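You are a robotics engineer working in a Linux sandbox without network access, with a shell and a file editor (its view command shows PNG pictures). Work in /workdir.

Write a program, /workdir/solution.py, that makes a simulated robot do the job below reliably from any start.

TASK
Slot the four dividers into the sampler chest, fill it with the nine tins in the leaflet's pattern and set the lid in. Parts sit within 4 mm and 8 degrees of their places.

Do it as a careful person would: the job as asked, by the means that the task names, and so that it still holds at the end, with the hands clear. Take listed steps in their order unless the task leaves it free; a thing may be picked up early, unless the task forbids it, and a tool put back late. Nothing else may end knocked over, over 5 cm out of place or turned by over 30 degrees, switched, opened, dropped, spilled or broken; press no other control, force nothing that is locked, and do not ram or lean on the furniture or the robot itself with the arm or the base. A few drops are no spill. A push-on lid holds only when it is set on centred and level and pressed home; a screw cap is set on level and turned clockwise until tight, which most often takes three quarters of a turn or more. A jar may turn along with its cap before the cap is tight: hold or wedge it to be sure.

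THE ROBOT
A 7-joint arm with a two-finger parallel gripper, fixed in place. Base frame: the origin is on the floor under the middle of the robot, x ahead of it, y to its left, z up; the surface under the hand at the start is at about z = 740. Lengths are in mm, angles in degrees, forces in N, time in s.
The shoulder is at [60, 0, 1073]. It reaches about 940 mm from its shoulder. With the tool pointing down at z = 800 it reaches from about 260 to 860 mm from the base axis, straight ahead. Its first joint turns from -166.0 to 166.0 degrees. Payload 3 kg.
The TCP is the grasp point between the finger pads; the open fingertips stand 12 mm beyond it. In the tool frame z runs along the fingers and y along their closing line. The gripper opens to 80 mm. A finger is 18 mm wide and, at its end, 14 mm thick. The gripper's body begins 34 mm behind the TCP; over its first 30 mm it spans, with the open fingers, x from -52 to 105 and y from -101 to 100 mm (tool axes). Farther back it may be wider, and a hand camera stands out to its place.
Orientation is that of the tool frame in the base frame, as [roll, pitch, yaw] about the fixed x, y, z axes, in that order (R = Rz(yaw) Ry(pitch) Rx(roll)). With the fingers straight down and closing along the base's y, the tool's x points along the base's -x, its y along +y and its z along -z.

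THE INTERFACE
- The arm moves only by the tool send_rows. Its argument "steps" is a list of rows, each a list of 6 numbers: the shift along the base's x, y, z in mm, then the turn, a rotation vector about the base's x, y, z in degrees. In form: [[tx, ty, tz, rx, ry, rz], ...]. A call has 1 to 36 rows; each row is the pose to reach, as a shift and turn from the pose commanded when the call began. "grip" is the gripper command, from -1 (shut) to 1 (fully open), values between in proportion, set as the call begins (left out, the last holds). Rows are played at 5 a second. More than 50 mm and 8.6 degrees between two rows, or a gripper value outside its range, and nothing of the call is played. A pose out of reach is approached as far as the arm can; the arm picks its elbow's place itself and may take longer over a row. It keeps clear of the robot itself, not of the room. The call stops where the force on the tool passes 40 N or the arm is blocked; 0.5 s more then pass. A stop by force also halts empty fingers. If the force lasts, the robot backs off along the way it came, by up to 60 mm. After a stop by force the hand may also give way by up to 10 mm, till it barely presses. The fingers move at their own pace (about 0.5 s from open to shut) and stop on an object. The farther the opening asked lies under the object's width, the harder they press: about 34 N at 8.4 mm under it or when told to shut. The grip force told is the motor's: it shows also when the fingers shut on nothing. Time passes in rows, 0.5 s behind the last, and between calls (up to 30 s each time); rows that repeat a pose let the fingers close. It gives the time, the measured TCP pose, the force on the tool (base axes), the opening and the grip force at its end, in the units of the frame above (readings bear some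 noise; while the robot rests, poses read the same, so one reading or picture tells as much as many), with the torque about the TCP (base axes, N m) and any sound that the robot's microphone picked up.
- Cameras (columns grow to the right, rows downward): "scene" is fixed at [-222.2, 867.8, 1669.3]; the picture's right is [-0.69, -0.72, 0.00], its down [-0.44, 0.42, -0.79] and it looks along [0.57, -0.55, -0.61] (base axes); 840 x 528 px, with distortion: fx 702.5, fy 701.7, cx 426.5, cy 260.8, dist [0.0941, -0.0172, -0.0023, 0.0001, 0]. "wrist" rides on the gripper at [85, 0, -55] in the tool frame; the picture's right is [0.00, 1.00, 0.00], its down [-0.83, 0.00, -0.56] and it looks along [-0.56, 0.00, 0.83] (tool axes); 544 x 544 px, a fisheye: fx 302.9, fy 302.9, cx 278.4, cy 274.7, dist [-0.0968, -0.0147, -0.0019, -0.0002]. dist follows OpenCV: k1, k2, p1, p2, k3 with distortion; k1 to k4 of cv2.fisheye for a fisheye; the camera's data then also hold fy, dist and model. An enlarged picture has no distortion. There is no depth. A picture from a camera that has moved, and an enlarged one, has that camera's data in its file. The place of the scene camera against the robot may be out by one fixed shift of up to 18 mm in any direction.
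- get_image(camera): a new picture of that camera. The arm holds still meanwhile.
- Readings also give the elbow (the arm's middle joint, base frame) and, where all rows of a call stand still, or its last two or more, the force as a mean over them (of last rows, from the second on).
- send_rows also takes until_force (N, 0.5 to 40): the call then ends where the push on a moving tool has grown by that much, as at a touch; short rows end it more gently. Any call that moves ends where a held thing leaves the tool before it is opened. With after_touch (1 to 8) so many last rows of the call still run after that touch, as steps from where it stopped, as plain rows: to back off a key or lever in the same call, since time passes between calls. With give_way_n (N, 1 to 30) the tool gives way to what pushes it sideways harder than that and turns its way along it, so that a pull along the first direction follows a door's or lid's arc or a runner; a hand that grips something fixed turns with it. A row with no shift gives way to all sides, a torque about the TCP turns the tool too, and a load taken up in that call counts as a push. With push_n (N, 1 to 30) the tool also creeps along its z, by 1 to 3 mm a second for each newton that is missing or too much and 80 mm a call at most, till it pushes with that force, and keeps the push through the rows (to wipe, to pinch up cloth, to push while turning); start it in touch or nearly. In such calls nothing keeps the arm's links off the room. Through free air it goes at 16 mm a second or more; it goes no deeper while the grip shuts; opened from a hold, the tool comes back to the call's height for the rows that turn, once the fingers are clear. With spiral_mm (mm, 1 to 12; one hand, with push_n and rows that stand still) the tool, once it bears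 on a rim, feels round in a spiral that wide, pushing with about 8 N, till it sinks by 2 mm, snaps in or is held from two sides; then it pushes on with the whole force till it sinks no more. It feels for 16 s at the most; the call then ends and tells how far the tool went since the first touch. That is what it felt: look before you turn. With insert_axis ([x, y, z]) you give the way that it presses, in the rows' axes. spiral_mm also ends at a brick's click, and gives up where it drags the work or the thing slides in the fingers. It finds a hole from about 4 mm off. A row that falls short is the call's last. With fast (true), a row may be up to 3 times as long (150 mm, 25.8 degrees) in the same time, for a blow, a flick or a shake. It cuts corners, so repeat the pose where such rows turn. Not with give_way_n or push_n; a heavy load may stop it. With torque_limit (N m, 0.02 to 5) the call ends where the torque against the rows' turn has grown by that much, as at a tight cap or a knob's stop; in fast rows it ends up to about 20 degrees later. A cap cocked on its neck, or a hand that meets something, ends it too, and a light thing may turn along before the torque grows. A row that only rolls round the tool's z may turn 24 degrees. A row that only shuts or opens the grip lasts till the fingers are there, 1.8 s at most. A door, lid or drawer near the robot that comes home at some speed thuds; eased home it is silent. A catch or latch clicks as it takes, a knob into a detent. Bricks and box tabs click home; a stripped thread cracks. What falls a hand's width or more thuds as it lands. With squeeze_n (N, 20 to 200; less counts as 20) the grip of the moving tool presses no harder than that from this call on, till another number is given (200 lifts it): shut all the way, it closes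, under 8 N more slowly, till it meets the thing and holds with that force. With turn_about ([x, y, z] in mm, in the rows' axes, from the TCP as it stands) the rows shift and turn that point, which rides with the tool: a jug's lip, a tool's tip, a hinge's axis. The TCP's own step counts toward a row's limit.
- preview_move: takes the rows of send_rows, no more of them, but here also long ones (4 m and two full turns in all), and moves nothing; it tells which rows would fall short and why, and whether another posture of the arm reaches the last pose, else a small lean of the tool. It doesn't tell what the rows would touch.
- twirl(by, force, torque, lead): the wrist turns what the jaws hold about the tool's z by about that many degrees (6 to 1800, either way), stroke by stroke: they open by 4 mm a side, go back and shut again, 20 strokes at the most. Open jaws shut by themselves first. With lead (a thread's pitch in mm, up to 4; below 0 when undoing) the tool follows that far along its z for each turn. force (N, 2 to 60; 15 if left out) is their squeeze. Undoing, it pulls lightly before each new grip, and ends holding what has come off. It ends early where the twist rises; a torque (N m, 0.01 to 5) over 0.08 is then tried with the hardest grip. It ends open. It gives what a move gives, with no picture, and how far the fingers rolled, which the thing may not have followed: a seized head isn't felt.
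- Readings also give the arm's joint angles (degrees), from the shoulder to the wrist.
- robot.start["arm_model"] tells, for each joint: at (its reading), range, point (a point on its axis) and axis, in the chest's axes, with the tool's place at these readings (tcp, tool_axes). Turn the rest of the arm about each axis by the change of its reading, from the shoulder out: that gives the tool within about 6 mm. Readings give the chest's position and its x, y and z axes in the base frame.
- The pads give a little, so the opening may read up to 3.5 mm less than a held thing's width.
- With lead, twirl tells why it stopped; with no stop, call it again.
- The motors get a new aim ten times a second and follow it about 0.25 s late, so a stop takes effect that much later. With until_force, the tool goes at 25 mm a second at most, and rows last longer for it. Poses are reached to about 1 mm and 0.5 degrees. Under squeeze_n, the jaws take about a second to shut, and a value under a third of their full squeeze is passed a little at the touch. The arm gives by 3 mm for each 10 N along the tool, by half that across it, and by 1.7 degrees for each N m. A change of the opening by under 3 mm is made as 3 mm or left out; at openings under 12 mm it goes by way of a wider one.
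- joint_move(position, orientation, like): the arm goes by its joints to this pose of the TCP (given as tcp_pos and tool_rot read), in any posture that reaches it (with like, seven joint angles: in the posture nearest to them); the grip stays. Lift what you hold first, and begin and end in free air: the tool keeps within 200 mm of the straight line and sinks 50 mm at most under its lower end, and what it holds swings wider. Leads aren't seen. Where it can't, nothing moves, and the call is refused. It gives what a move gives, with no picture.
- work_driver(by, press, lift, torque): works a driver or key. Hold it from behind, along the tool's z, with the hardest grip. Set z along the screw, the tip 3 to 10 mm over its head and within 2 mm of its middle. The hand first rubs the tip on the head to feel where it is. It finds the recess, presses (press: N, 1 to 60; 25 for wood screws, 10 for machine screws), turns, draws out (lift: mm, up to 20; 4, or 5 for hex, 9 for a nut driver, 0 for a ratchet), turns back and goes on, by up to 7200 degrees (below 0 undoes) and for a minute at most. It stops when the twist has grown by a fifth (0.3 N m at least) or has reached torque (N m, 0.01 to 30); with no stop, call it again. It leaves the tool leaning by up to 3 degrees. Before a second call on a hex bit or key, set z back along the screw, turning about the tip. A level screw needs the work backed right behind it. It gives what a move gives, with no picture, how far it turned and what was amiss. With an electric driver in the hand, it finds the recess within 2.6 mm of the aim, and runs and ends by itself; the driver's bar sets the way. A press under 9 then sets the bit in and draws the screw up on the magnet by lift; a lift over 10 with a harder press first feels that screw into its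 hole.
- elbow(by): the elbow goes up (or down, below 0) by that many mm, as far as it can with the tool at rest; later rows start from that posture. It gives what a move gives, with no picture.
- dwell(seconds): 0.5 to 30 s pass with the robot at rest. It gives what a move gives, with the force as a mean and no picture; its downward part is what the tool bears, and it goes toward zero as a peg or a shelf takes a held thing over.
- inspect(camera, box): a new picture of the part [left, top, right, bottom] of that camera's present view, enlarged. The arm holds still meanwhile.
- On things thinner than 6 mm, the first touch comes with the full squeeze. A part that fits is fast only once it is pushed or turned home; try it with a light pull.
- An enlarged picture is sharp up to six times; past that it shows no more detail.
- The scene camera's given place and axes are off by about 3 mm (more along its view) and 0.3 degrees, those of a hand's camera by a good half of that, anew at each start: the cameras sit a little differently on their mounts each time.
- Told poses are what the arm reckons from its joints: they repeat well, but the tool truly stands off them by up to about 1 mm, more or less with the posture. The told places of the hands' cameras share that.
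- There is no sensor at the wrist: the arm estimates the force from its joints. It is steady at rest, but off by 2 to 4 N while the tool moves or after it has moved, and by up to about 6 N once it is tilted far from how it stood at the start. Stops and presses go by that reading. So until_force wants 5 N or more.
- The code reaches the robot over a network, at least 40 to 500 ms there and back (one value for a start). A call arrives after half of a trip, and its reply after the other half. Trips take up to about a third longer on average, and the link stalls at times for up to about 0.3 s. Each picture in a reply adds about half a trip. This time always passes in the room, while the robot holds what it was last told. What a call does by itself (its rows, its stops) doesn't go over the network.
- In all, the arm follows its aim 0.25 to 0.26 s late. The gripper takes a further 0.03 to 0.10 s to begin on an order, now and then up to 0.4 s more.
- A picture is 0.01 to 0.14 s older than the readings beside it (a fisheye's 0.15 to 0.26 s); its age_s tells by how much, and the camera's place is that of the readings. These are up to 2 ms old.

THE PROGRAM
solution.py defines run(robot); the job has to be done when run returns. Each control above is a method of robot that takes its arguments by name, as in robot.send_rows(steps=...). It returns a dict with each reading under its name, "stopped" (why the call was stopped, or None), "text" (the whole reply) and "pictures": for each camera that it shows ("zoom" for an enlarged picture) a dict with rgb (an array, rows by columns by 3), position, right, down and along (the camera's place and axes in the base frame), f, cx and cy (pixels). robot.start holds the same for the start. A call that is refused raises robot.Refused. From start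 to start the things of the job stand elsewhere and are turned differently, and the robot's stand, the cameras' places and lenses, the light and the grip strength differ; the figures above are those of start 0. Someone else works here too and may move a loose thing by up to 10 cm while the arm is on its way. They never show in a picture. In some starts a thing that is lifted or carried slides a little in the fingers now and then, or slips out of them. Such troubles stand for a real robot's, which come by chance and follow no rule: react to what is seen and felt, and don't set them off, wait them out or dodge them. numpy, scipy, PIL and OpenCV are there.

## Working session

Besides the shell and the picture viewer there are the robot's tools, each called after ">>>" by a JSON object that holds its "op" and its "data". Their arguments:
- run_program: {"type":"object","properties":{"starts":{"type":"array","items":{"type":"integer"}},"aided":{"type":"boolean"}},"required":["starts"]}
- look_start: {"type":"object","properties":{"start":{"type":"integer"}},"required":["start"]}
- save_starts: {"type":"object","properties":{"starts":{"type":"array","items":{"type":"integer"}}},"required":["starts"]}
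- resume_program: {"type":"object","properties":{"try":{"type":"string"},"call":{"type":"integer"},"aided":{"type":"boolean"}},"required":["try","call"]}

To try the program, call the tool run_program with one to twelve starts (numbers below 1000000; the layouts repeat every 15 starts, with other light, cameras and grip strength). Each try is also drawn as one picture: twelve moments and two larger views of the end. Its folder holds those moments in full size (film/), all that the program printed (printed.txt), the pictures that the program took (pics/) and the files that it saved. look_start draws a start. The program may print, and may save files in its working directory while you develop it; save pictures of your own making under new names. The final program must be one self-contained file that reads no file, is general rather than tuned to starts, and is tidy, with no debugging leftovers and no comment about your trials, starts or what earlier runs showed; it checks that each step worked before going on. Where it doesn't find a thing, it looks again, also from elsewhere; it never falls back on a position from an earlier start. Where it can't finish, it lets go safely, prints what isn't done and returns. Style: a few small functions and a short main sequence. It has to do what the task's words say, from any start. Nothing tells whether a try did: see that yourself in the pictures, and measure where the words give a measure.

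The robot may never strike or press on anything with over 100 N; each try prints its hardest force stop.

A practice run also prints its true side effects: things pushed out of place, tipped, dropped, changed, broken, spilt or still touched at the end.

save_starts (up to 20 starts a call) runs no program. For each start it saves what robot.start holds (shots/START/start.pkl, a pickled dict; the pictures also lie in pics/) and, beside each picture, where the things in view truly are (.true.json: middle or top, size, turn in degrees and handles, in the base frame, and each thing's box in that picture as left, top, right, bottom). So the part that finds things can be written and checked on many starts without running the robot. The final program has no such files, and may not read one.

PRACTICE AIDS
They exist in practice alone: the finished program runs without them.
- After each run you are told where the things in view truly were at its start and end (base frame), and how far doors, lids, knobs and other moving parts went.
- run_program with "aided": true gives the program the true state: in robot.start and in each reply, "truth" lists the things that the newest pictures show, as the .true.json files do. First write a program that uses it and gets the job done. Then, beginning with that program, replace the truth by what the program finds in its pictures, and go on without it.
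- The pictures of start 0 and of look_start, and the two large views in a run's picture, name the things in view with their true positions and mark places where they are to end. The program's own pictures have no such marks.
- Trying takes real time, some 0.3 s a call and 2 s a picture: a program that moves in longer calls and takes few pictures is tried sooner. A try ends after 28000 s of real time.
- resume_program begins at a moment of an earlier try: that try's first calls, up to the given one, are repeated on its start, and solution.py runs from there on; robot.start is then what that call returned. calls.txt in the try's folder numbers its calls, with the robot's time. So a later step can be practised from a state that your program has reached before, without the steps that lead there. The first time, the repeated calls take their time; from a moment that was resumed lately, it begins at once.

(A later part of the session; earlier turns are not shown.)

```bash
cd /workdir && ls && cat src/a_geometry.py src/b_vision.py
```

```text
build.sh
dev
mont.py
pics
runs
shots
solution.py
src
start0
"""Assembles the tea sampler chest: four dividers, nine tins in the leaflet's pattern, the lid.

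Poses are 4x4 matrices in the base frame (mm, degrees). A part's frame lies in the middle of its
foot, x along its length and z up. The hand's frame lies at the TCP, with z back along the
fingers, y along their closing line and x pointing away from the hand camera.
"""
import itertools
from dataclasses import dataclass

import cv2
import numpy as np
from scipy import fft, ndimage, spatial
from scipy.spatial.transform import Rotation

TABLE = 740.0
SHOULDER = np.array([60.0, 0.0, 1073.0])

CHEST = (184.3, 154.3, 72.0)
CHEST_FLOOR, CHEST_LEDGE = 5.0, 66.0
CELL_PITCH = (56.5, 46.5)
TIN = (50.0, 40.0, 58.0)
LONG, SHORT = (173.0, 3.0, 52.0), (143.0, 3.0, 52.0)
RACK, RACK_FLOOR = (120.0, 150.0, 22.0), 8.0
RACK_SLOTS = ((20.0, LONG), (60.0, LONG), (-20.0, SHORT), (-60.0, SHORT))
LID, KNOB_WIDTH = (173.0, 143.0, 30.0), 25.0
SHEET, SHEET_LEAN = (423.0, 303.0), 30.0


class Mishap(Exception):
    """A step did not go as planned; the text says what was seen or felt."""


# ---------------------------------------------------------------- poses

def pose(x=0.0, y=0.0, z=0.0, yaw=0.0, pitch=0.0, roll=0.0):
    T = np.eye(4)
    T[:3, :3] = Rotation.from_euler("ZYX", [yaw, pitch, roll], degrees=True).as_matrix()
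    T[:3, 3] = x, y, z
    return T


def numbers(T):
    """The six arguments of pose() that give T."""
    return np.r_[T[:3, 3], Rotation.from_matrix(T[:3, :3]).as_euler("ZYX", degrees=True)]


def apply(T, points):
    return np.asarray(points, float) @ T[:3, :3].T + T[:3, 3]


def between(A, B):
    """Pose B as seen from pose A."""
    return np.linalg.inv(A) @ B


def raised(T, height):
    return pose(z=height) @ T


def blend(A, B, share):
    """The pose this share of the straight way from A to B."""
    D = between(A, B)
    D[:3, :3] = Rotation.from_rotvec(Rotation.from_matrix(D[:3, :3]).as_rotvec() * share).as_matrix()
    D[:3, 3] *= share
    return A @ D


def apart(A, B):
    """Distance and angle between two poses."""
    D = between(A, B)
    return np.linalg.norm(D[:3, 3]), np.degrees(Rotation.from_matrix(D[:3, :3]).magnitude())


def near(A, B, distance, angle):
    return bool(np.all(np.less(apart(A, B), (distance, angle))))


def bearing(point):
    return np.degrees(np.arctan2(point[1] - SHOULDER[1], point[0] - SHOULDER[0]))


def radial(distance, direction, z):
    """A pose at this distance and bearing from the arm's first joint, facing outward."""
    return pose(*SHOULDER[:2], z, direction) @ pose(distance)


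def lattice(xs, ys, zs):
    return np.array(list(itertools.product(xs, ys, zs)), float)


def spread(low, high, step):
    """Points that fill the box between two corners, at most a step apart."""
    return lattice(*(np.linspace(a, b, int(np.ceil((b - a) / step)) + 1) for a, b in zip(low, high)))


def extent(size, margin=0.0):
    """The lowest and the highest corner of a part in its own frame."""
    x, y = size[0] / 2 + margin, size[1] / 2 + margin
    return np.array([(-x, -y, 0), (x, y, size[2])])


def top_face(T, size):
    low, high = extent(size)
    return apply(T, spread((*low[:2], high[2]), high, 10))



# ---------------------------------------------------------------- pictures

CAMERA, CAMERA_TILT = pose(-85, 0, 55), 34.2


class View:
    """A picture of the hand camera; mount corrects the camera's told seat on the hand."""

    def __init__(self, picture, hand, mount):
        self.lens, self.mount, self.seat = picture, mount, hand @ CAMERA
        axes = np.array([picture["right"], picture["down"], picture["along"]]).T
        told = pose(*picture["position"])
        told[:3, :3] = Rotation.from_matrix(axes).as_matrix()
        self.optics = between(self.seat, told)
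        self.tones = np.log(picture["rgb"].astype(np.float32) + 8)
        self.clear = np.zeros(self.tones.shape[:2], np.uint8)
        self.clear[2:-2, 2:-2] = 1

    def pixels(self, points):
        q = apply(np.linalg.inv(self.seat @ self.mount @ self.optics), points)
        xy = q[..., :2] / np.maximum(q[..., 2:], 1e-3)
        if self.lens.get("model") == "fisheye":
            r = np.maximum(np.linalg.norm(xy, axis=-1, keepdims=True), 1e-9)
            angle = np.arctan(r)
            xy = xy * angle * np.polyval([*self.lens["dist"][::-1], 1], angle ** 2) / r
        return np.clip(xy * self.lens["f"] + [self.lens["cx"] - 0.5, self.lens["cy"] - 0.5], -9999, 9999)

    def hide(self, points):
        """Marks what lies behind the hull of these points as out of sight."""
        cv2.fillConvexPoly(self.clear, cv2.convexHull(np.int32(self.pixels(points))), 0)

    def sees(self, points):
        """Which points lie in the picture, inside the lens circle and clear of the hand."""
        x, y, z = np.moveaxis(apply(np.linalg.inv(self.seat @ pose(pitch=-CAMERA_TILT)), points), -1, 0)
        column, row = np.moveaxis(np.int32(self.pixels(points)).clip(0, len(self.clear) - 1), -1, 0)
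        return (self.clear[row, column] > 0) & (np.hypot(x, y) < -1.7 * z) & (x < -0.85 * z)

    def sample(self, points):
        """Logarithmic RGB at a two-dimensional array of points."""
        uv = np.float32(self.pixels(points))
        return cv2.remap(self.tones, uv, None, cv2.INTER_LINEAR, borderMode=cv2.BORDER_REPLICATE)


def raster(T, half_x, half_y, step):
    """A grid of points in the plane of T."""
    x, y = np.meshgrid(np.arange(-half_x, half_x, step), np.arange(-half_y, half_y, step))
    return apply(T, np.stack([x, y, 0 * x], -1))


# ---------------------------------------------------------------- edge models
# A model is an array of edge samples, each of four vectors: its point, the way across the edge,
# the way along it, and the tint that falls off across it (zero: any change of colour counts).

ANY, WOOD, GOLD = (0, 0, 0), (1, 0, 0), (1, 0.3, -0.6)
PAINT_TINT = {"red": (1, -1, 0), "green": (-1, 1, 0), "yellow": (1, 0, -1)}
RING_TINT = {"red": (0, 1, 0), "green": (1, 0, 0), "yellow": (-0.7, -0.7, 0)}


def edge(start, end, across, tint, step=3.0):
    way = np.subtract(end, start)
    length = np.linalg.norm(way)
    return np.array([[point, across, way / length, tint]
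                     for point in np.linspace(start, end, int(length / step) + 2)], float)


def outline(length, width, z, tint, sign=1, trim=6.0, step=3.0):
    x, y = length / 2, width / 2
    sides = [(edge((trim - x, s * y, z), (x - trim, s * y, z), (0, s * sign, 0), tint, step),
              edge((s * x, trim - y, z), (s * x, y - trim, z), (s * sign, 0, 0), tint, step))
             for s in (-1, 1)]
    return np.concatenate(sides[0] + sides[1])


def moved(T, model):
    turned = model[:, :3] @ T[:3, :3].T
    turned[:, 0] += T[:3, 3]
    return np.concatenate([turned, model[:, 3:]], 1)


def ring_model(colour):
    """The ring printed on a tin's top."""
    turns = np.radians(np.arange(0, 360, 7.5))
    return np.array([[(r * c, r * s, TIN[2]), (sign * c, sign * s, 0), (-s, c, 0), RING_TINT[colour]]
                     for r, sign in ((15.2, 1), (14.25, -1))
                     for c, s in zip(np.cos(turns), np.sin(turns))])


def tin_model(colour):
    """A tin's top: its ring and the outline of its paint."""
    return np.r_[ring_model(colour), outline(48.4, 38.4, TIN[2], PAINT_TINT[colour], trim=5, step=1.5)]


def divider_model(size, tint):
    """The top face of a divider: its two long edges and its ends."""
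    x, y, z = size[0] / 2, size[1] / 2, size[2]
    return np.concatenate(
        [edge((2 - x, s * y, z), (x - 2, s * y, z), (0, s, 0), tint) for s in (-1, 1)]
        + [edge((s * x, -0.5, z), (s * x, 0.5, z), (s, 0, 0), tint, 0.25) for s in (-1, 1)])


CHEST_RIM = outline(*CHEST, WOOD)
CHEST_BAND = np.concatenate([CHEST_RIM, outline(CHEST[0] - 10, CHEST[1] - 10, CHEST[2], WOOD, -1)])
LID_FRAME = np.concatenate([outline(171, 141, 4, GOLD), outline(163, 133, 4, GOLD, -1)])
SHEET_FACE = pose(roll=90 - SHEET_LEAN) @ pose(y=SHEET[1] / 2)
SHEET_BORDER = moved(SHEET_FACE, outline(*SHEET, 0, (0.4, 0.2, 0.4), step=6))


# ---------------------------------------------------------------- matching and fitting

def slope_field(views, points, tint):
    """Direction of the tint's fall over a raster as complex numbers, averaged over the views."""
    total, count = 0, 1e-3
    for view in views:
        tone = cv2.GaussianBlur(view.sample(points) @ np.float32(tint), (0, 0), 0.8)
        dy, dx = np.gradient(-tone)
        seen = ndimage.binary_erosion(view.sees(points), iterations=2)
        total = total + seen * (dx + 1j * dy) / (np.hypot(dx, dy) + 0.03)
        count = count + seen
    return total / np.maximum(count, 1)


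def match(views, model, T, half_x, half_y, step, yaws=(0,)):
    """Searches the plane of T for a flat model; gives the best pose and its score (0 to 1)."""
    size = np.linalg.norm(model[:, 0, :2], axis=1).max() + 2 * step
    points = raster(T @ pose(z=model[0, 0, 2]), half_x + size, half_y + size, step)
    shape = [fft.next_fast_len(n) for n in points.shape[:2]]
    tints, kinds = np.unique(model[:, 3], axis=0, return_inverse=True)
    fields = fft.fft2(np.complex64([slope_field(views, points, tint) for tint in tints]), shape)
    rim, best = int(size / step), (-1.0, T)
    for yaw in yaws:
        turned = moved(pose(yaw=yaw), model)
        cells = np.round(turned[:, 0, 1::-1] / step).astype(int)
        kernels = np.zeros_like(fields)
        np.add.at(kernels, (kinds.ravel(), *cells.T), turned[:, 1, 0] + 1j * turned[:, 1, 1])
        scores = fft.ifft2((fields * fft.fft2(kernels).conj()).sum(0)).real / len(model)
        scores = scores[rim:points.shape[0] - rim, rim:points.shape[1] - rim]
        row, column = np.unravel_index(scores.argmax(), scores.shape)
        if scores[row, column] > best[0]:
            x, y = apply(np.linalg.inv(T), points[row + rim, column + rim])[:2]
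            best = float(scores[row, column]), T @ pose(x, y, 0, yaw)
    return best[1], best[0]


def find_edges(view, model, reach):
    """Looks across each edge sample; gives which are in view, their offsets and strengths."""
    offsets = np.linspace(-reach, reach, 41)
    points = model[:, :1] + offsets[:, None] * model[:, 1:2]
    pixel = np.linalg.norm(np.diff(view.pixels(points[:, 19:21]), axis=1), axis=-1)[:, 0]
    blur = np.clip(0.9 / np.median(pixel), 1, 5)
    slopes = -ndimage.gaussian_filter1d(view.sample(points), blur, 1, order=1, mode="nearest")
    tints = model[:, 3:]
    slopes = np.where(tints.any(2), (slopes * tints).sum(2), np.linalg.norm(slopes, axis=2))
    peak = (slopes * (1 - 0.3 * (offsets / reach) ** 2)).argmax(1).clip(1, 39)
    before, at, after = (slopes[np.arange(len(model)), peak + k] for k in (-1, 0, 1))
    fine = np.clip((after - before) / (4 * at - 2 * before - 2 * after + 1e-9), -1, 1)
    strength = np.where((peak > 1) & (peak < 39), at * blur * 2.5, 0)
    return view.sees(model[:, 0]), offsets[peak] + fine * reach / 20, strength


def edge_errors(view, model, T, reach):
    """Finds the model's edges; gives a function of the pose that tells how far off they lie."""
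    placed = moved(T, model)
    seen, offset, strength = find_edges(view, placed, reach)
    found = seen & (strength > 0.04)
    point, across, along = (placed[found, k] for k in range(3))
    point = point + offset[found, None] * across
    uv = view.pixels(point)
    normal = (view.pixels(point + 0.1 * along) - uv) @ [[0, 1], [-1, 0]]
    normal /= np.abs(((view.pixels(point + 0.1 * across) - uv) * normal).sum(1))[:, None] * 10 + 1e-9
    return lambda P: ((view.pixels(apply(P, model[found, 0])) - uv) * normal).sum(1), seen.sum()


def fit(views, model, T, give, reaches, about=None, mount_give=(0,) * 6):
    """Fits a pose to the edges in the views; gives it and the share of the edges that agree.

    give is how far each of the six pose numbers may plausibly be off, in the frame about.
    With mount_give the camera's seat on the hand is fitted as well.
    """
    about = T if about is None else about
    local, mount = between(about, T), views[0].mount
    scale = np.r_[give, mount_give]

    def posed(x):
        for view in views:
            view.mount = mount @ pose(*(x * scale)[6:])
        return about @ pose(*(x * scale)[:6]) @ local

    x, free = np.zeros(12), np.eye(12)[scale > 0]
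    for reach in reaches:
        measures, seen = zip(*(edge_errors(view, model, posed(x), reach) for view in views))

        def errors(x):
            P = posed(x)
            return np.concatenate([measure(P) for measure in measures]) / reach

        for _ in range(4):
            error = errors(x)
            slopes = np.array([errors(x + 0.01 * step) - error for step in free]) / 0.01
            weighted = slopes / (1 + (5 * error) ** 2)
            x -= np.linalg.solve(weighted @ slopes.T + np.eye(len(free)), weighted @ error + free @ x) @ free
    agreeing = (np.abs(errors(x)) < 1 / 3).sum()
    return posed(x), agreeing / max(sum(seen), 0.3 * len(model))


# ---------------------------------------------------------------- colours

def table_tone(views):
    """The table's colour, which all other colours are judged against."""
    tones = np.concatenate([view.tones[60:340:3, 100:440:3].reshape(-1, 3) for view in views])
    greenness = tones[:, 1] - (tones[:, 0] + tones[:, 2]) / 2
    return np.median(tones[greenness > np.percentile(greenness, 70)], axis=0)


def has_colour(tones, table, colour):
    red, green, blue = np.moveaxis(tones - table, -1, 0)
    warm, cool = red - green, blue - green
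    return {"red": (warm > 0.62) & (cool > 0.25 - 0.65 * warm),
            "yellow": (warm > 0.15) & (warm < 0.65) & (cool < -0.7),
            "green": (warm < -0.12) & (cool < -0.1),
            "brown": (warm > 0.3) & (cool < 0.02),
            "table": (np.abs(warm) < 0.1) & (np.abs(cool) < 0.1),
            "white": (green > 0.3) & (warm > 0.08) & (cool > -0.05)}[colour]


def columns(views, points, colour, heights):
    """Over a raster: the share of views in which the column of these heights has the colour."""
    table, votes, count = table_tone(views), 0, 0
    for view in views:
        layers = [points + [0, 0, height] for height in heights]
        hits = np.mean([has_colour(view.sample(layer), table, colour) for layer in layers], 0)
        seen = view.sees(layers[0]) & view.sees(layers[-1])
        votes, count = votes + seen * (hits > 0.7), count + seen
    return votes / np.maximum(count, 1)
```

```bash
cd /workdir && cat src/c_arm.py src/d_bench.py
```

```text
# ---------------------------------------------------------------- the hand's shape and reach

def finger_boxes(gap):
    y = gap / 2
    one = np.array([[(-9, y, -12), (9, y + 14, 11)], [(-11, y + 3, 11), (11, y + 30, 34)]])
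    return np.concatenate([one, np.sort(one * [1, -1, 1], axis=1)])


BODY_BOXES = np.array([[(-34, -101, 34), (52, 101, 130)],
                       [(-105, -25, 34), (-34, 25, 100)],
                       [(-70, -70, 130), (70, 70, 300)]])


def lowest(T, boxes):
    """Height of the lowest corner of the boxes when their frame stands at T."""
    return T[2, 3] + (boxes * T[2, :3]).min(1).sum(1).min()


def clearance(T, boxes, obstacles):
    """Least distance from the boxes to the obstacle points and to the table."""
    points = apply(np.linalg.inv(T), obstacles)
    points = points[np.linalg.norm(points, axis=1) < 330][:, None]
    outside = np.maximum(np.maximum(boxes[:, 0] - points, points - boxes[:, 1]), 0)
    return np.linalg.norm(outside, axis=2).min(initial=lowest(T, boxes) - TABLE + 10)


def polar(T):
    """Distance, bearing and height of the TCP; twist, lean and roll of the hand."""
    x, y, z, yaw, pitch, roll = numbers(T)
    direction = bearing((x, y))
    twist = (yaw - direction + 135) % 360 - 135
    return np.array([np.hypot(x - SHOULDER[0], y - SHOULDER[1]), direction, z, twist, pitch, roll])


def strain(T):
    """How hard a pose of the hand is for the arm: 0 when easy, over 1 when out of reach."""
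    x, y, z = apply(np.linalg.inv(T), SHOULDER)
    stretch = np.hypot(np.hypot(x, y) - 88, z - 207)
    twist = (135 - np.degrees(np.arctan2(-y, -x))) % 360 - 135
    return max(0, (stretch - 680) / 32, (360 - stretch) / 80, (abs(twist - 45) - 125) / 27)


def sweep(A, B, bulge):
    """Rows from A to B round the arm's first joint, bulging inward and upward by so much."""
    a, b = polar(A), polar(B)

    def rows(count):
        shares = np.linspace(0, 1, count + 1)[:, None]
        way = a + shares * (b - a) + np.sin(np.pi * shares) * [-bulge[0], 0, bulge[1], 0, 0, 0]
        return [radial(*p[:3]) @ pose(0, 0, 0, *p[3:]) for p in way]

    steps = [np.divide(apart(P, Q), (36, 7.5)).max() for P, Q in itertools.pairwise(rows(12))]
    return rows(int(max(steps) * 12) + 1)[1:]


# ---------------------------------------------------------------- the arm

class Arm:
    """Moves the hand and takes its pictures; load is the part held, hold the hand's pose on it."""

    def __init__(self, robot):
        self.robot, self.mount, self.load, self.hold = robot, np.eye(4), None, None
        self.note(robot.start)
        self.aim = self.hand
        self.finder = View(robot.start["pictures"]["wrist"], self.hand, self.mount)

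    def note(self, reply):
        self.hand = pose(*reply["tcp_pos"], *reply["tool_rot"][::-1]) @ pose(pitch=180)
        self.gap = reply["finger_gap"]

    def play(self, poses, **options):
        """Goes through the poses; tells whether it came to the last one."""
        for first in range(0, len(poses), 36):
            batch = poses[first:first + 36]
            turns = Rotation.from_matrix([P[:3, :3] @ self.aim[:3, :3].T for P in batch])
            rows = np.c_[[P[:3, 3] - self.aim[:3, 3] for P in batch], turns.as_rotvec(degrees=True)]
            reply = self.robot.send_rows(steps=rows.tolist(), **options)
            self.note(reply)
            arrived = not reply["stopped"] and near(self.hand, batch[-1], 4, 3)
            steady = arrived and near(self.hand, batch[-1], 1.3, 0.7)
            self.aim = blend(batch[-1], self.hand, 0.2) if steady else self.hand
            if self.load and self.gap < 0.45 * self.load.kind.handle[1]:
                name, self.load = self.load.kind.name, None
                raise Mishap(f"the {name} left the fingers")
            if not arrived:
                return False
        return True

    def slide(self, T, step=15.0, **options):
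        """Goes straight to T; tells whether it got there."""
        count = int(np.divide(apart(self.aim, T), (step, 5)).max()) + 1
        return self.play([blend(self.aim, T, (k + 1) / count) for k in range(count)], **options)

    def feel(self, T, force=10, step=4.0):
        """Goes slowly toward T and stops at a touch; tells whether it got there."""
        return self.slide(T, step, until_force=force)

    def grip(self, gap):
        self.play([self.aim], grip=min(gap / 40 - 1, 1))

    def shape(self):
        return np.r_[finger_boxes(self.gap), BODY_BOXES]

    def held(self):
        """The pose of the load."""
        return self.hand @ np.linalg.inv(self.hold)

    def room(self, T, obstacles):
        """Clearance of the hand and its load with the hand at T."""
        room = clearance(T, self.shape(), obstacles)
        if self.load:
            held = T @ np.linalg.inv(self.hold)
            room = min(room, clearance(held, extent(self.load.kind.size)[None], obstacles))
        return room

    def travel(self, T, obstacles, **options):
        """Goes to T through free air by the least detour that keeps its distance."""
        wanted = min(self.room(self.aim, obstacles), self.room(T, obstacles), 18) - 3
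        for bulge in sorted(itertools.product((0, 40, 90, 150, 230), (0, 25, 70, 150)), key=sum):
            way = sweep(self.aim, T, bulge)
            if all(strain(P) < 1.1 and self.room(P, obstacles) >= wanted for P in way[:-1]):
                if self.play(way + [T], **options):
                    return
                raise Mishap("the arm was stopped on its way")
        raise Mishap("there is no free way for the arm")

    def look(self, points=None):
        """A new picture, enlarged on the points where they fill little of it."""
        self.finder.seat = self.hand @ CAMERA
        uv = self.finder.pixels(points).clip(0, 543) if points is not None else None
        if uv is not None and 8 < np.ptp(uv, axis=0).min() and np.ptp(uv, axis=0).max() < 340:
            box = np.int32([uv.min(0), uv.max(0)]).ravel().tolist()
            picture = self.robot.inspect(camera="wrist", box=box)["pictures"]["zoom"]
        else:
            picture = self.robot.get_image(camera="wrist")["pictures"]["wrist"]
        view = View(picture, self.hand, self.mount)
        for box in finger_boxes(self.gap):
            view.hide(apply(self.hand, spread(*box, 50)))
        return view


# ---------------------------------------------------------------- the parts

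@dataclass(eq=False)
class Kind:
    """A kind of part: its size, its edges, the size of its handle, and the upright holds on it."""
    name: str
    size: tuple
    model: np.ndarray
    handle: tuple
    holds: list
    colour: str = ""


@dataclass(eq=False)
class Part:
    kind: Kind
    pose: np.ndarray


def holds(height, turn_step, shifts=(0,)):
    return [pose(shift, 0, height, turn) for turn in range(0, 360, turn_step) for shift in shifts]


DIVIDERS = {size: Kind(name, size, divider_model(size, WOOD), size, holds(44, 180, (0, -cell, cell)))
            for name, size, cell in (("long divider", LONG, 56.5), ("short divider", SHORT, 46.5))}
TINS = {colour: Kind(f"{colour} tin", TIN, tin_model(colour), TIN, holds(50, 90), colour)
        for colour in PAINT_TINT}
COVER = Kind("lid", LID, LID_FRAME, (KNOB_WIDTH, KNOB_WIDTH), holds(22, 30))
CELLS = [(column, row) for row in (1, 0, -1) for column in (-1, 0, 1)]


# ---------------------------------------------------------------- finding things from above

def find_flat(views, model, area, what, turn=180):
    T, score = match(views, model, area, 330, 600, 2, range(0, turn, 3))
    if score < 0.3:
        raise Mishap(f"the {what} is not to be seen")
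    return fit(views, model, T, (5, 5, 0, 3, 0, 0), (5, 3))[0]


def find_leaflet(views, area):
    """The pose of the leaflet's foot: the spot where a white sheet best fills its outline."""
    table = table_tone(views)
    inside = lattice(np.linspace(-195, 195, 6), np.linspace(-135, 135, 4), [0])
    beside = lattice((-230, 230), (-135, -45, 45), [0])
    front = lattice(np.linspace(-195, 195, 6), [-20], [0])
    probes = np.r_[apply(SHEET_FACE, np.r_[inside, beside]), front]
    weights = np.r_[np.ones(len(inside)), -1.5 * np.ones(len(beside) + len(front))]
    spots = raster(area @ pose(200), 300, 400, 20).reshape(-1, 1, 3)
    best = (-np.inf, None)
    for yaw in numbers(area)[3] - 90 + np.arange(-60, 61, 6):
        points = spots + apply(pose(yaw=yaw), probes)
        scores = sum((view.sees(points) & has_colour(view.sample(points), table, "white")) @ weights
                     for view in views)
        if scores.max() > best[0]:
            best = scores.max(), pose(*spots[scores.argmax(), 0], yaw)
    T, share = fit(views, SHEET_BORDER, best[1], (15, 15, 0, 5, 0, 0), (25, 12, 6))
    if share < 0.3:
        raise Mishap("the leaflet is not to be seen")
    return T


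def read_pattern(views, leaflet):
    """The colour of each cell in the leaflet's plan of the chest from above."""
    inks = {"green": (0.1, -0.1), "red": (0.58, 0.0), "yellow": (0.35, -0.4)}
    patches = np.array([(101 + 26 * column, -105 + 21.5 * row, 0) for column, row in CELLS])
    points = apply(leaflet @ SHEET_FACE, patches[:, None] + lattice((-8, 8), (-6, 0, 6), [0]))
    tones = [view.sample(points) for view in views if view.sees(points).all()]
    if not tones:
        raise Mishap("the leaflet's plan is hidden")
    tones = np.median(np.concatenate(tones, 1), 1) - table_tone(views)
    return [min(inks, key=lambda ink: np.hypot(*(np.subtract(inks[ink], (r - g, b - g)))))
            for r, g, b in tones]


def find_tins(views, area, chest):
    """The tins that stand outside the chest, the clearest first."""
    points, found = raster(area, 380, 620, 3), []
    outside = (np.abs(apply(np.linalg.inv(chest), points)[..., :2]) > (97, 82)).any(-1)
    for colour, kind in TINS.items():
        votes = ndimage.gaussian_filter(outside * columns(views, points, colour, (12, 25, 38, 50)), 3)
        peaks, count = ndimage.label((votes == ndimage.maximum_filter(votes, 25)) & (votes > 0.25))
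        for peak in range(count):
            T, score = match(views, kind.model, pose(*points[peaks == peak + 1][0]), 26, 26, 1,
                             range(0, 180, 6))
            if score > 0.17:
                found.append((score, Part(kind, T)))
    return [part for _, part in sorted(found, key=lambda entry: -entry[0])]


def find_tall_things(views, area, known):
    """Points on the carton: brown columns that stand clear of the known things."""
    points = raster(area, 500, 700, 12)
    tall = ndimage.binary_opening(columns(views, points, "brown", (30, 60, 90, 120)) > 0.7, np.ones((3, 3)))
    for T, radius in known:
        tall &= np.linalg.norm(points - T[:3, 3], axis=-1) > radius
    return points[tall] + [0, 0, 135]


class Bench:
    """What is known of the table: the chest, the loose parts and what else is in the way."""

    def __init__(self, robot):
        camera = robot.start["pictures"]["scene"]
        reach = (TABLE + 30 - camera["position"][2]) / camera["along"][2]
        self.middle = bearing(np.add(camera["position"], np.multiply(camera["along"], reach)))
        self.area = radial(640, self.middle, TABLE)
        self.chest = self.rack = self.pattern = None
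        self.parts, self.placed, self.slots = [], [], list(RACK_SLOTS)
        self.fixtures = np.zeros((0, 3))

    def obstacles(self, but=None):
        tops = [top_face(part.pose, part.kind.size) for part in self.parts if part is not but]
        if self.chest is not None:
            tops.append(apply(self.chest, outline(*CHEST, ANY, trim=0, step=8)[:, 0]))
        return np.concatenate(tops + [self.fixtures])

    def free_spot(self):
        """The roomiest spot of bare table within easy reach."""
        points = raster(self.area, 250, 400, 10)
        bare = ndimage.minimum_filter(ndimage.median_filter(columns(self.views, points, "table", [0]), 3), 7)
        distance = np.linalg.norm(points[..., :2] - SHOULDER[:2], axis=-1)
        points = points[(bare > 0.4) & (distance > 440) & (distance < 720)]
        if not len(points):
            raise Mishap("there is no bare table to put a thing on")
        room = spatial.KDTree(self.obstacles()[:, :2]).query(points[:, :2])[0]
        return pose(*points[room.argmax()])

    def take_stock(self, views):
        """Finds everything anew in views from above."""
        self.views = views
        chest = find_flat(views, CHEST_BAND, self.area, "chest")
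        facing = radial(0, self.middle - 90, TABLE) if self.chest is None else self.chest
        self.chest = chest if chest[:3, 0] @ facing[:3, 0] > 0 else chest @ pose(yaw=180)
        leaflet = find_leaflet(views, self.area)
        pattern = self.pattern or read_pattern(views, leaflet)
        parts = [Part(COVER, find_flat(views, LID_FRAME, self.area, "lid"))]
        if self.slots:
            slots = [(DIVIDERS[size], pose(0, y, RACK_FLOOR)) for y, size in self.slots]
            model = np.concatenate([moved(T, kind.model) for kind, T in slots])
            self.rack = find_flat(views, model, self.area, "rack", 360)
            parts += [Part(kind, self.rack @ T) for kind, T in slots]
        tins = find_tins(views, self.area, self.chest)
        for kind in TINS.values():
            needed = pattern.count(kind.colour) - self.placed.count(kind)
            found = [tin for tin in tins if tin.kind is kind]
            if len(found) < needed:
                raise Mishap(f"a {kind.name} is not to be seen")
            parts += found[:needed]
        sheet = apply(leaflet @ SHEET_FACE, spread((-215, -150, 0), (215, 155, 0), 15))
        known = [(self.chest, 170), (self.rack, 160)] + [(part.pose, 60) for part in parts]
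        self.fixtures = np.r_[sheet, top_face(self.rack, RACK), find_tall_things(views, self.area, known)]
        self.parts, self.pattern = parts, pattern
```

```bash
cd /workdir && cat src/e_steps.py; cat dev/trace.py; cat build.sh
```

```text
# ---------------------------------------------------------------- planning a grip

AIR = TABLE + CHEST[2] + 20
LEANS = (0, 12, -12, 22, -22, 30, -30, 38, -38, 45, -45)


def width_of(kind, hold):
    """The width of a part's handle along the closing line."""
    return KNOB_WIDTH if kind is COVER else round(np.abs(hold[:2, 1]) @ kind.handle[:2])


def above(T, boxes, height):
    """T moved up or down until the lowest of the boxes is at this height."""
    return raised(T, height - lowest(T, boxes))


def carrying(T, hold, height=AIR):
    """The hand's pose that holds a part over T with its foot at this height."""
    return raised(T, height - T[2, 3]) @ hold


def letting_go(kind, T, hold):
    """Where the hand opens: a tin is let go in its cell once the fingers reach the chest's rim."""
    hand = T @ hold
    if kind.colour and T[2, 3] > TABLE + 1:
        return above(hand, np.r_[finger_boxes(0), BODY_BOXES], TABLE + CHEST[2] + 2.5)
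    return hand


def grip_cost(part, target, hold, obstacles):
    """How awkward it is to take a part to the target in this hold; infinite where it can't be."""
    cost = abs(numbers(hold)[4]) / 30 + abs(hold[0, 3]) / 30
    width = width_of(part.kind, hold)
    for T, hand, gap in ((part.pose, part.pose @ hold, min(width + 18, 80)),
                         (target, letting_go(part.kind, target, hold), width + 10)):
        effort = max(strain(hand), strain(carrying(T, hold)))
        if effort > 1:
            return np.inf
        fingers, body = (clearance(hand, boxes, obstacles) for boxes in (finger_boxes(gap), BODY_BOXES))
        if fingers < 2 or body < 4:
            return np.inf
        cost += 2 * effort ** 2 + 2 / fingers + 12 / body + abs(polar(hand)[3]) / 400
    return cost


def plan_grips(bench, parts, targets, upright_holds):
    """For each part and upright hold, the best lean and target: (part, hold, target), best first."""
    plans = []
    for part in parts:
        obstacles = bench.obstacles(but=part)
        for upright in upright_holds:
            options = [(upright @ pose(pitch=lean), target) for lean in LEANS for target in targets]
            costs = [grip_cost(part, target, hold, obstacles) for hold, target in options]
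            plans.append((min(costs), part, *options[np.argmin(costs)]))
    return [plan[1:] for plan in sorted(plans, key=lambda plan: plan[0]) if plan[0] < np.inf]


# ---------------------------------------------------------------- looking

OVERLOOKS = ((520, -32, 1150, 15), (620, -11, 1150, 0), (520, 11, 1150, 0), (600, 32, 1150, -15),
             (640, 20, 1100, 30), (480, 0, 1120, 0), (640, -24, 1100, -20), (560, -42, 1120, 30))


def survey(arm, bench):
    """Takes stock from high up, from further places as long as something is missing."""
    views = []
    for distance, side, height, twist in OVERLOOKS:
        arm.travel(radial(distance, bench.middle + side, height) @ pose(yaw=twist), bench.obstacles(), grip=1)
        views.append(arm.look())
        if len(views) >= 4:
            try:
                return bench.take_stock(views[-4:])
            except Mishap as mishap:
                missing = mishap
    raise missing


def over_chest(arm, bench, attitude, offset=(0, 0, 0)):
    """The nearest good place from which a hand in this attitude sees the whole chest."""
    hand = attitude.copy()
    hand[:3, 3] = apply(bench.chest, (0, 0, 160)) + attitude[:3, :3] @ offset
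    obstacles = bench.obstacles()
    while (strain(hand) > 0.7 or arm.room(hand, obstacles) < 15) and polar(hand)[0] > 400:
        hand[:3, 3] -= radial(0, bearing(hand[:3, 3]), 0)[:3, 0] * 10
    return hand


def calibrate(arm, bench):
    """Fits the camera's seat on the hand to views of the chest from four sides."""
    stations = ((-90, (10, 45, 0)), (0, (45, -35, 40)), (90, (10, -45, 0)), (180, (45, 35, 40)))
    for _ in range(3):
        views = []
        for twist, offset in stations:
            attitude = pose(yaw=bearing(bench.chest[:3, 3]) + twist)
            arm.travel(over_chest(arm, bench, attitude, offset), bench.obstacles())
            views.append(arm.look())
        chest = match(views, CHEST_BAND, bench.chest, 120, 120, 2, range(-30, 31, 2))[0]
        bench.chest, share = fit(views, CHEST_RIM, chest, (5, 5, 0, 3, 0, 0), (8, 5, 3, 1.5, 1),
                                 mount_give=(2, 2, 2, 0.1, 0.1, 0.1))
        if share > 0.65 and near(views[0].mount, np.eye(4), 12, 1):
            arm.mount = views[0].mount
            return
    raise Mishap("the views of the chest do not agree")


def track_chest(arm, bench, attitude):
    """Looks at the chest from over it, and again if it stands elsewhere than it did."""
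    for _ in range(3):
        arm.travel(over_chest(arm, bench, attitude), bench.obstacles())
        view = arm.look()
        if arm.load and arm.load.kind is not COVER:
            view.hide(apply(arm.held(), spread(*extent(arm.load.kind.size, 3), 25)))
        chest, share = fit([view], CHEST_RIM, bench.chest, (3, 3, 0, 2, 0, 0), (3, 2, 1))
        if share > 0.5:
            bench.chest = blend(bench.chest, chest, 0.5) if near(chest, bench.chest, 1.5, 1) else chest
            return
        chest, score = match([view], CHEST_BAND, bench.chest, 120, 120, 1.5, range(-40, 41, 2))
        if score > 0.2:
            bench.chest = chest
    raise Mishap("the chest is not where it stood")


def locate(arm, part):
    """The pose of a part that stands under the hand."""
    kind = part.kind
    view = arm.look(apply(part.pose, spread(*extent(kind.size, 20), 50)))
    window, yaws = ((25, 25), range(-90, 90, 3)) if kind.colour else ((25, 15), range(-12, 13))
    T, score = match([view], kind.model, part.pose, *window, 0.5, yaws)
    T, share = fit([view], kind.model, T, (2, 2, 0, 3, 0, 0), (1.5, 1))
    if score < 0.25 or share < 0.4:
        raise Mishap(f"the {kind.name} is not where it stood")
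    return T


def check_hold(arm):
    """Measures how the held part sits in the fingers."""
    kind, held = arm.load.kind, arm.held()
    if kind is COVER:
        T, share = fit([arm.look()], kind.model, held, (3, 0.3, 3, 5, 4, 1), (8, 4, 2, 1), about=arm.hand)
    elif kind.colour:
        views, ring = [arm.look(apply(held, spread((-30, -30, 50), (30, 30, 60), 60)))], ring_model(kind.colour)
        slides = (raised(arm.hand, -drop) @ pose(pitch=pitch) @ np.linalg.inv(arm.hold)
                  for drop in (0, -2.5, 2.5, 5, 8, 11) for pitch in (0, -3, 3, -6, 6, -10, 10))
        T, _ = max((match(views, ring, T, 14, 14, 0.5) for T in slides), key=lambda found: found[1])
        T, share = fit(views, ring, T, (5, 1, 5, 0, 5, 0), (1.5, 1, 0.7), about=T @ arm.hold)
    else:
        points = apply(held, kind.model[:, 0])
        points = points[apply(np.linalg.inv(arm.hand), points)[:, 0] < -10]
        view = arm.look(np.r_[points + 12, points - 12])
        T, share = fit([view], divider_model(kind.size, ANY), held, (3, 0.3, 0, 0.3, 0, 0), (4, 2, 1), about=arm.hand)
    if share > 0.55:
        arm.hold = between(T, arm.hand)


# ---------------------------------------------------------------- handling

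def withdraw(arm, height=AIR):
    """Goes straight up until the hand and its load are over everything."""
    rise = height - lowest(arm.aim, arm.shape())
    if arm.load:
        rise = max(rise, height - lowest(arm.held(), extent(arm.load.kind.size)[None]))
    if rise > 1:
        arm.slide(raised(arm.aim, rise))


def let_go(arm):
    top = arm.held()[2, 3] + arm.load.kind.size[2]
    arm.load = None
    arm.grip(arm.gap + 11)
    withdraw(arm, max(AIR, top + 8))


def pick_up(arm, bench, part, hold):
    """Grips a part after a close look and lifts it; gives False if it stands otherwise than planned."""
    kind, expected = part.kind, part.pose
    width, height = width_of(kind, hold), max(AIR, expected[2, 3] + kind.size[2] + 25)
    arm.travel(above(expected @ hold, arm.shape(), height), bench.obstacles(), grip=min((width + 18) / 40 - 1, 1))
    part.pose = locate(arm, part)
    if not near(part.pose, expected, 6, 6):
        return False
    arm.slide(above(part.pose @ hold, arm.shape(), height - 12))
    if not arm.feel(part.pose @ hold, step=5):
        raise Mishap(f"the hand met something on its way down to the {kind.name}")
    arm.grip(0)
    least = width if width in kind.handle else kind.handle[1]
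    if not max(least - 3.5, least / 2) < arm.gap < width + 2:
        gap = arm.gap
        arm.grip(width + 18)
        raise Mishap(f"the fingers shut to {gap} mm on the {kind.name}")
    arm.load, arm.hold = part, between(part.pose, arm.hand)
    bench.parts.remove(part)
    withdraw(arm)
    return True


def set_down(arm, bench, target):
    """Puts the load down outside the chest."""
    part = arm.load
    arm.travel(carrying(target, arm.hold), bench.obstacles())
    arm.feel(raised(target @ arm.hold, -2))
    if arm.held()[2, 3] > target[2, 3] + 15:
        withdraw(arm)
        raise Mishap(f"something is in the way of putting the {part.kind.name} down")
    let_go(arm)
    part.pose = target
    bench.parts.append(part)


def bring_nearer(arm, bench, tins):
    """Moves a tin that no grip takes to its cell to a spot where every grip is open."""
    spot = bench.free_spot()
    targets = [spot @ pose(yaw=yaw) for yaw in range(0, 360, 45)]
    plans = plan_grips(bench, tins, targets, holds(54, 90)) or plan_grips(bench, tins, targets, holds(54, 15))
    if not plans:
        raise Mishap(f"a {tins[0].kind.name} is out of reach")
    tin, hold, target = plans[0]
    if pick_up(arm, bench, tin, hold):
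        set_down(arm, bench, target)


def fetch(arm, bench, kind, seat, attempt):
    """Picks up the handiest part of a kind; gives the seat, turned as it suits the grip."""
    parts = [part for part in bench.parts if part.kind is kind]
    for _ in range(6):
        plans = plan_grips(bench, parts, [bench.chest @ seat @ pose(yaw=yaw) for yaw in (0, 180)], kind.holds)
        if plans:
            part, hold, target = plans[attempt // 2 % len(plans)]
            if pick_up(arm, bench, part, hold):
                return between(bench.chest, target)
            parts = [part]
        elif kind.colour:
            bring_nearer(arm, bench, parts)
    raise Mishap(f"no grip takes a {kind.name} to its place")


def lower_into(arm, bench, seat):
    """Lowers the held part into its seat, looking anew each time that it catches on something."""
    kind = arm.load.kind
    for _ in range(4):
        track_chest(arm, bench, bench.chest @ seat @ arm.hold)
        target = bench.chest @ seat
        arm.travel(carrying(target, arm.hold), bench.obstacles())
        check_hold(arm)
        arm.slide(carrying(target, arm.hold, AIR - 10))
        end = letting_go(kind, target, arm.hold)
        arm.feel(end if kind.colour else raised(end, -2), step=3)
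        if arm.hand[2, 3] - end[2, 3] < (3 if kind is COVER else 12):
            return
        withdraw(arm)
    raise Mishap(f"the {kind.name} catches on its way in")


def press_home(arm, kind, target):
    """Presses on a part's top with shut fingers; gives how far over its right height it lies."""
    tips = finger_boxes(0)[::2]
    corners = spread(tips[1, 0], tips[0, 1], 50) @ arm.aim[:3, :3].T
    hand = arm.aim.copy()
    hand[:3, 3] = apply(target, (arm.hold[0, 3], 0, kind.size[2]))
    hand[:3, 3] -= corners[corners[:, 2] < corners[:, 2].min() + 2].mean(0)
    arm.slide(raised(hand, arm.aim[2, 3] - hand[2, 3]), grip=-1)
    arm.feel(raised(hand, -7), step=3)
    height = arm.hand[2, 3] - hand[2, 3]
    withdraw(arm, AIR + 15)
    return height


def install(arm, bench, kind, seat):
    """Brings a part of this kind into a seat in the chest, starting afresh after a mishap."""
    for attempt in range(2):
        try:
            if attempt:
                survey(arm, bench)
            seat = fetch(arm, bench, kind, seat, attempt)
            part = arm.load
            lower_into(arm, bench, seat)
            let_go(arm)
            if abs(press_home(arm, kind, bench.chest @ seat)) > 2.5:
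                raise Mishap(f"the {kind.name} does not sit at its height")
            bench.placed.append(kind)
            if kind in DIVIDERS.values():
                bench.slots.remove(min(bench.slots, key=lambda slot: abs(slot[0] - between(bench.rack, part.pose)[1, 3])))
            return
        except Mishap as mishap:
            print(f"{kind.name}: {mishap}")
            withdraw(arm)
            if arm.load:
                set_down(arm, bench, arm.load.pose)
    raise Mishap(f"the {kind.name} could not be put in")


def assembly_steps(pattern):
    """The parts in the leaflet's order, each with its seat in the chest's frame."""
    x, y = CELL_PITCH
    steps = [(DIVIDERS[LONG], pose(0, side * y / 2, CHEST_FLOOR)) for side in (1, -1)]
    steps += [(DIVIDERS[SHORT], pose(side * x / 2, 0, CHEST_FLOOR, 90)) for side in (-1, 1)]
    steps += [(TINS[colour], pose(column * x, row * y, CHEST_FLOOR))
              for colour, (column, row) in zip(pattern, CELLS)]
    return steps + [(COVER, pose(z=CHEST_LEDGE))]


def run(robot):
    arm, bench = Arm(robot), Bench(robot)
    try:
        survey(arm, bench)
        calibrate(arm, bench)
        for kind, seat in assembly_steps(bench.pattern):
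            install(arm, bench, kind, seat)
        print("The chest is assembled.")
    except (Mishap, robot.Refused) as mishap:
        print(f"Not finished: {mishap}; {len(bench.placed)} of 14 parts are in.")
    arm.slide(raised(arm.aim, 40))


# ======== development trace (not part of the final program)
import pickle as _pk, time as _tm, functools as _ft
np.set_printoptions(suppress=True, linewidth=200, precision=2)
_LOG, _N = [], [0]
_KNOWN = ['stopped', 'text', 'time', 'tcp_pos', 'tool_rot', 'wrist_force', 'torque', 'finger_gap', 'gripper_force', 'joint angles', 'elbow', "joints allow a turn about the tool's z of", 'chest position', 'chest axes', 'pictures', 'truth', 'mean force']
_OUT = open('trace.txt', 'w')
def _p(*a): print(*a, file=_OUT, flush=True)
class _Robot:
    def __init__(s, r): s.r = r; s.start = r.start; s.Refused = r.Refused
    def __getattr__(s, name):
        def call(**kw):
            _N[0] += 1
            r = getattr(s.r, name)(**kw)
            if 'tcp_pos' in r:
                o = {k: v for k, v in kw.items() if k != 'steps'}
                _p(f"  #{_N[0]} t{r['time']} {len(kw.get('steps', []))}rows {o} ->", r['tcp_pos'], r['tool_rot'], 'F', r['wrist_force'], 'gap', r['finger_gap'], (r['stopped'] or '').replace('the force on the tool changed by as much as was asked; the commanded pose now lies on the row\'s line, as far along as the tool got', 'TOUCH'), [(k, v) for k, v in r.items() if k not in _KNOWN and not k.startswith('stopped')] or '')
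            else:
                _p(f"  #{_N[0]} {name}", kw.get('box', ''))
            if r.get('truth'): _LOG.append(('truth', _N[0], r['truth']))
            return r
        return call
def _show(x):
    if isinstance(x, np.ndarray) and x.shape == (4, 4): return str(numbers(x).round(2))
    if isinstance(x, (tuple, list)) and len(x) < 4: return ' '.join(map(_show, x))
    if isinstance(x, Kind): return x.name
    if isinstance(x, Part): return x.kind.name + _show(x.pose)
    if isinstance(x, (float, np.floating)): return f'{x:.2f}'
    if isinstance(x, (bool, np.bool_, int, str)) or x is None: return str(x)
    return '.'
def _wrap(name, before=False):
    f = globals()[name]
    def g(*a, **k):
        if before: _p(name, *[_show(x) for x in a if _show(x) != '.'])
        try: r = f(*a, **k)
        except Mishap as m:
            _p(' ', name, 'MISHAP', m); raise
        if not before or r is not None: _p('   ', name, '=', _show(r))
        if name == 'check_hold': _p('    hold', _show(a[0].hold))
        if name == 'calibrate': _p('    mount', _show(a[0].mount))
        if name == 'survey': _p('    pattern', a[1].pattern, *['\n      ' + _show(p) for p in a[1].parts])
        return r
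    globals()[name] = g
for _n in ('fit', 'locate'): _wrap(_n)
for _n in ('survey', 'calibrate', 'install', 'pick_up', 'lower_into', 'press_home', 'check_hold', 'track_chest', 'set_down', 'bring_nearer'): _wrap(_n, True)
_match = match
def match(*a, **k):
    r = _match(*a, **k)
    if len(a[1]) != 96: _p('    match =', _show(r))
    return r
_look = Arm.look
def _look2(s, *a, **k):
    v = _look(s, *a, **k)
    _LOG.append(('view', _N[0], {k: x for k, x in v.lens.items()}, s.hand, s.mount, s.gap, s.hold if s.load else None, s.load.kind.name if s.load else None))
    return v
Arm.look = _look2
_run = run
def run(robot):
    try: _run(_Robot(robot))
    finally:
        for e in _LOG:
            if e[0] == 'view': e[2]['rgb'] = cv2.imencode('.png', e[2]['rgb'])[1]
        _pk.dump(_LOG, open('log.pkl', 'wb'))
#!/bin/sh
cd /workdir
python3 - "$@" <<'PY'
import glob,sys,re
s='\n\n\n'.join(open(f).read().strip('\n') for f in sorted(glob.glob('src/?_*.py')))+'\n'
open('dev/lib.py','w').write(s)
open('solution.py','w').write(s+(open('dev/trace.py').read() if 'dev' in sys.argv else ''))
print(len(s.splitlines()),'lines')
PY
```

```bash
cd /workdir && ./build.sh dev && python3 -c "import ast;ast.parse(open('solution.py').read())" && ls runs dev
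```

```text
948 lines
dev:
base.py
base2.py
ed.py
ld.py
lib.py
slides.py
t1.py
t10.py
t11.py
t12.py
t13.py
t14.py
t15.py
t16.py
t17.py
t18.py
t2.py
t3.py
t4.py
t5.py
t6.py
t7.py
t8.py
t9.py
trace.py
v0.py
x.pkl

runs:
002_start0
003_start0
004_start16
004_start17
004_start18
004_start21
004_start23
004_start24
004_start26
004_start28
005_start0
006_start30
006_start37
007_start31
007_start32
007_start33
007_start34
007_start35
007_start36
```

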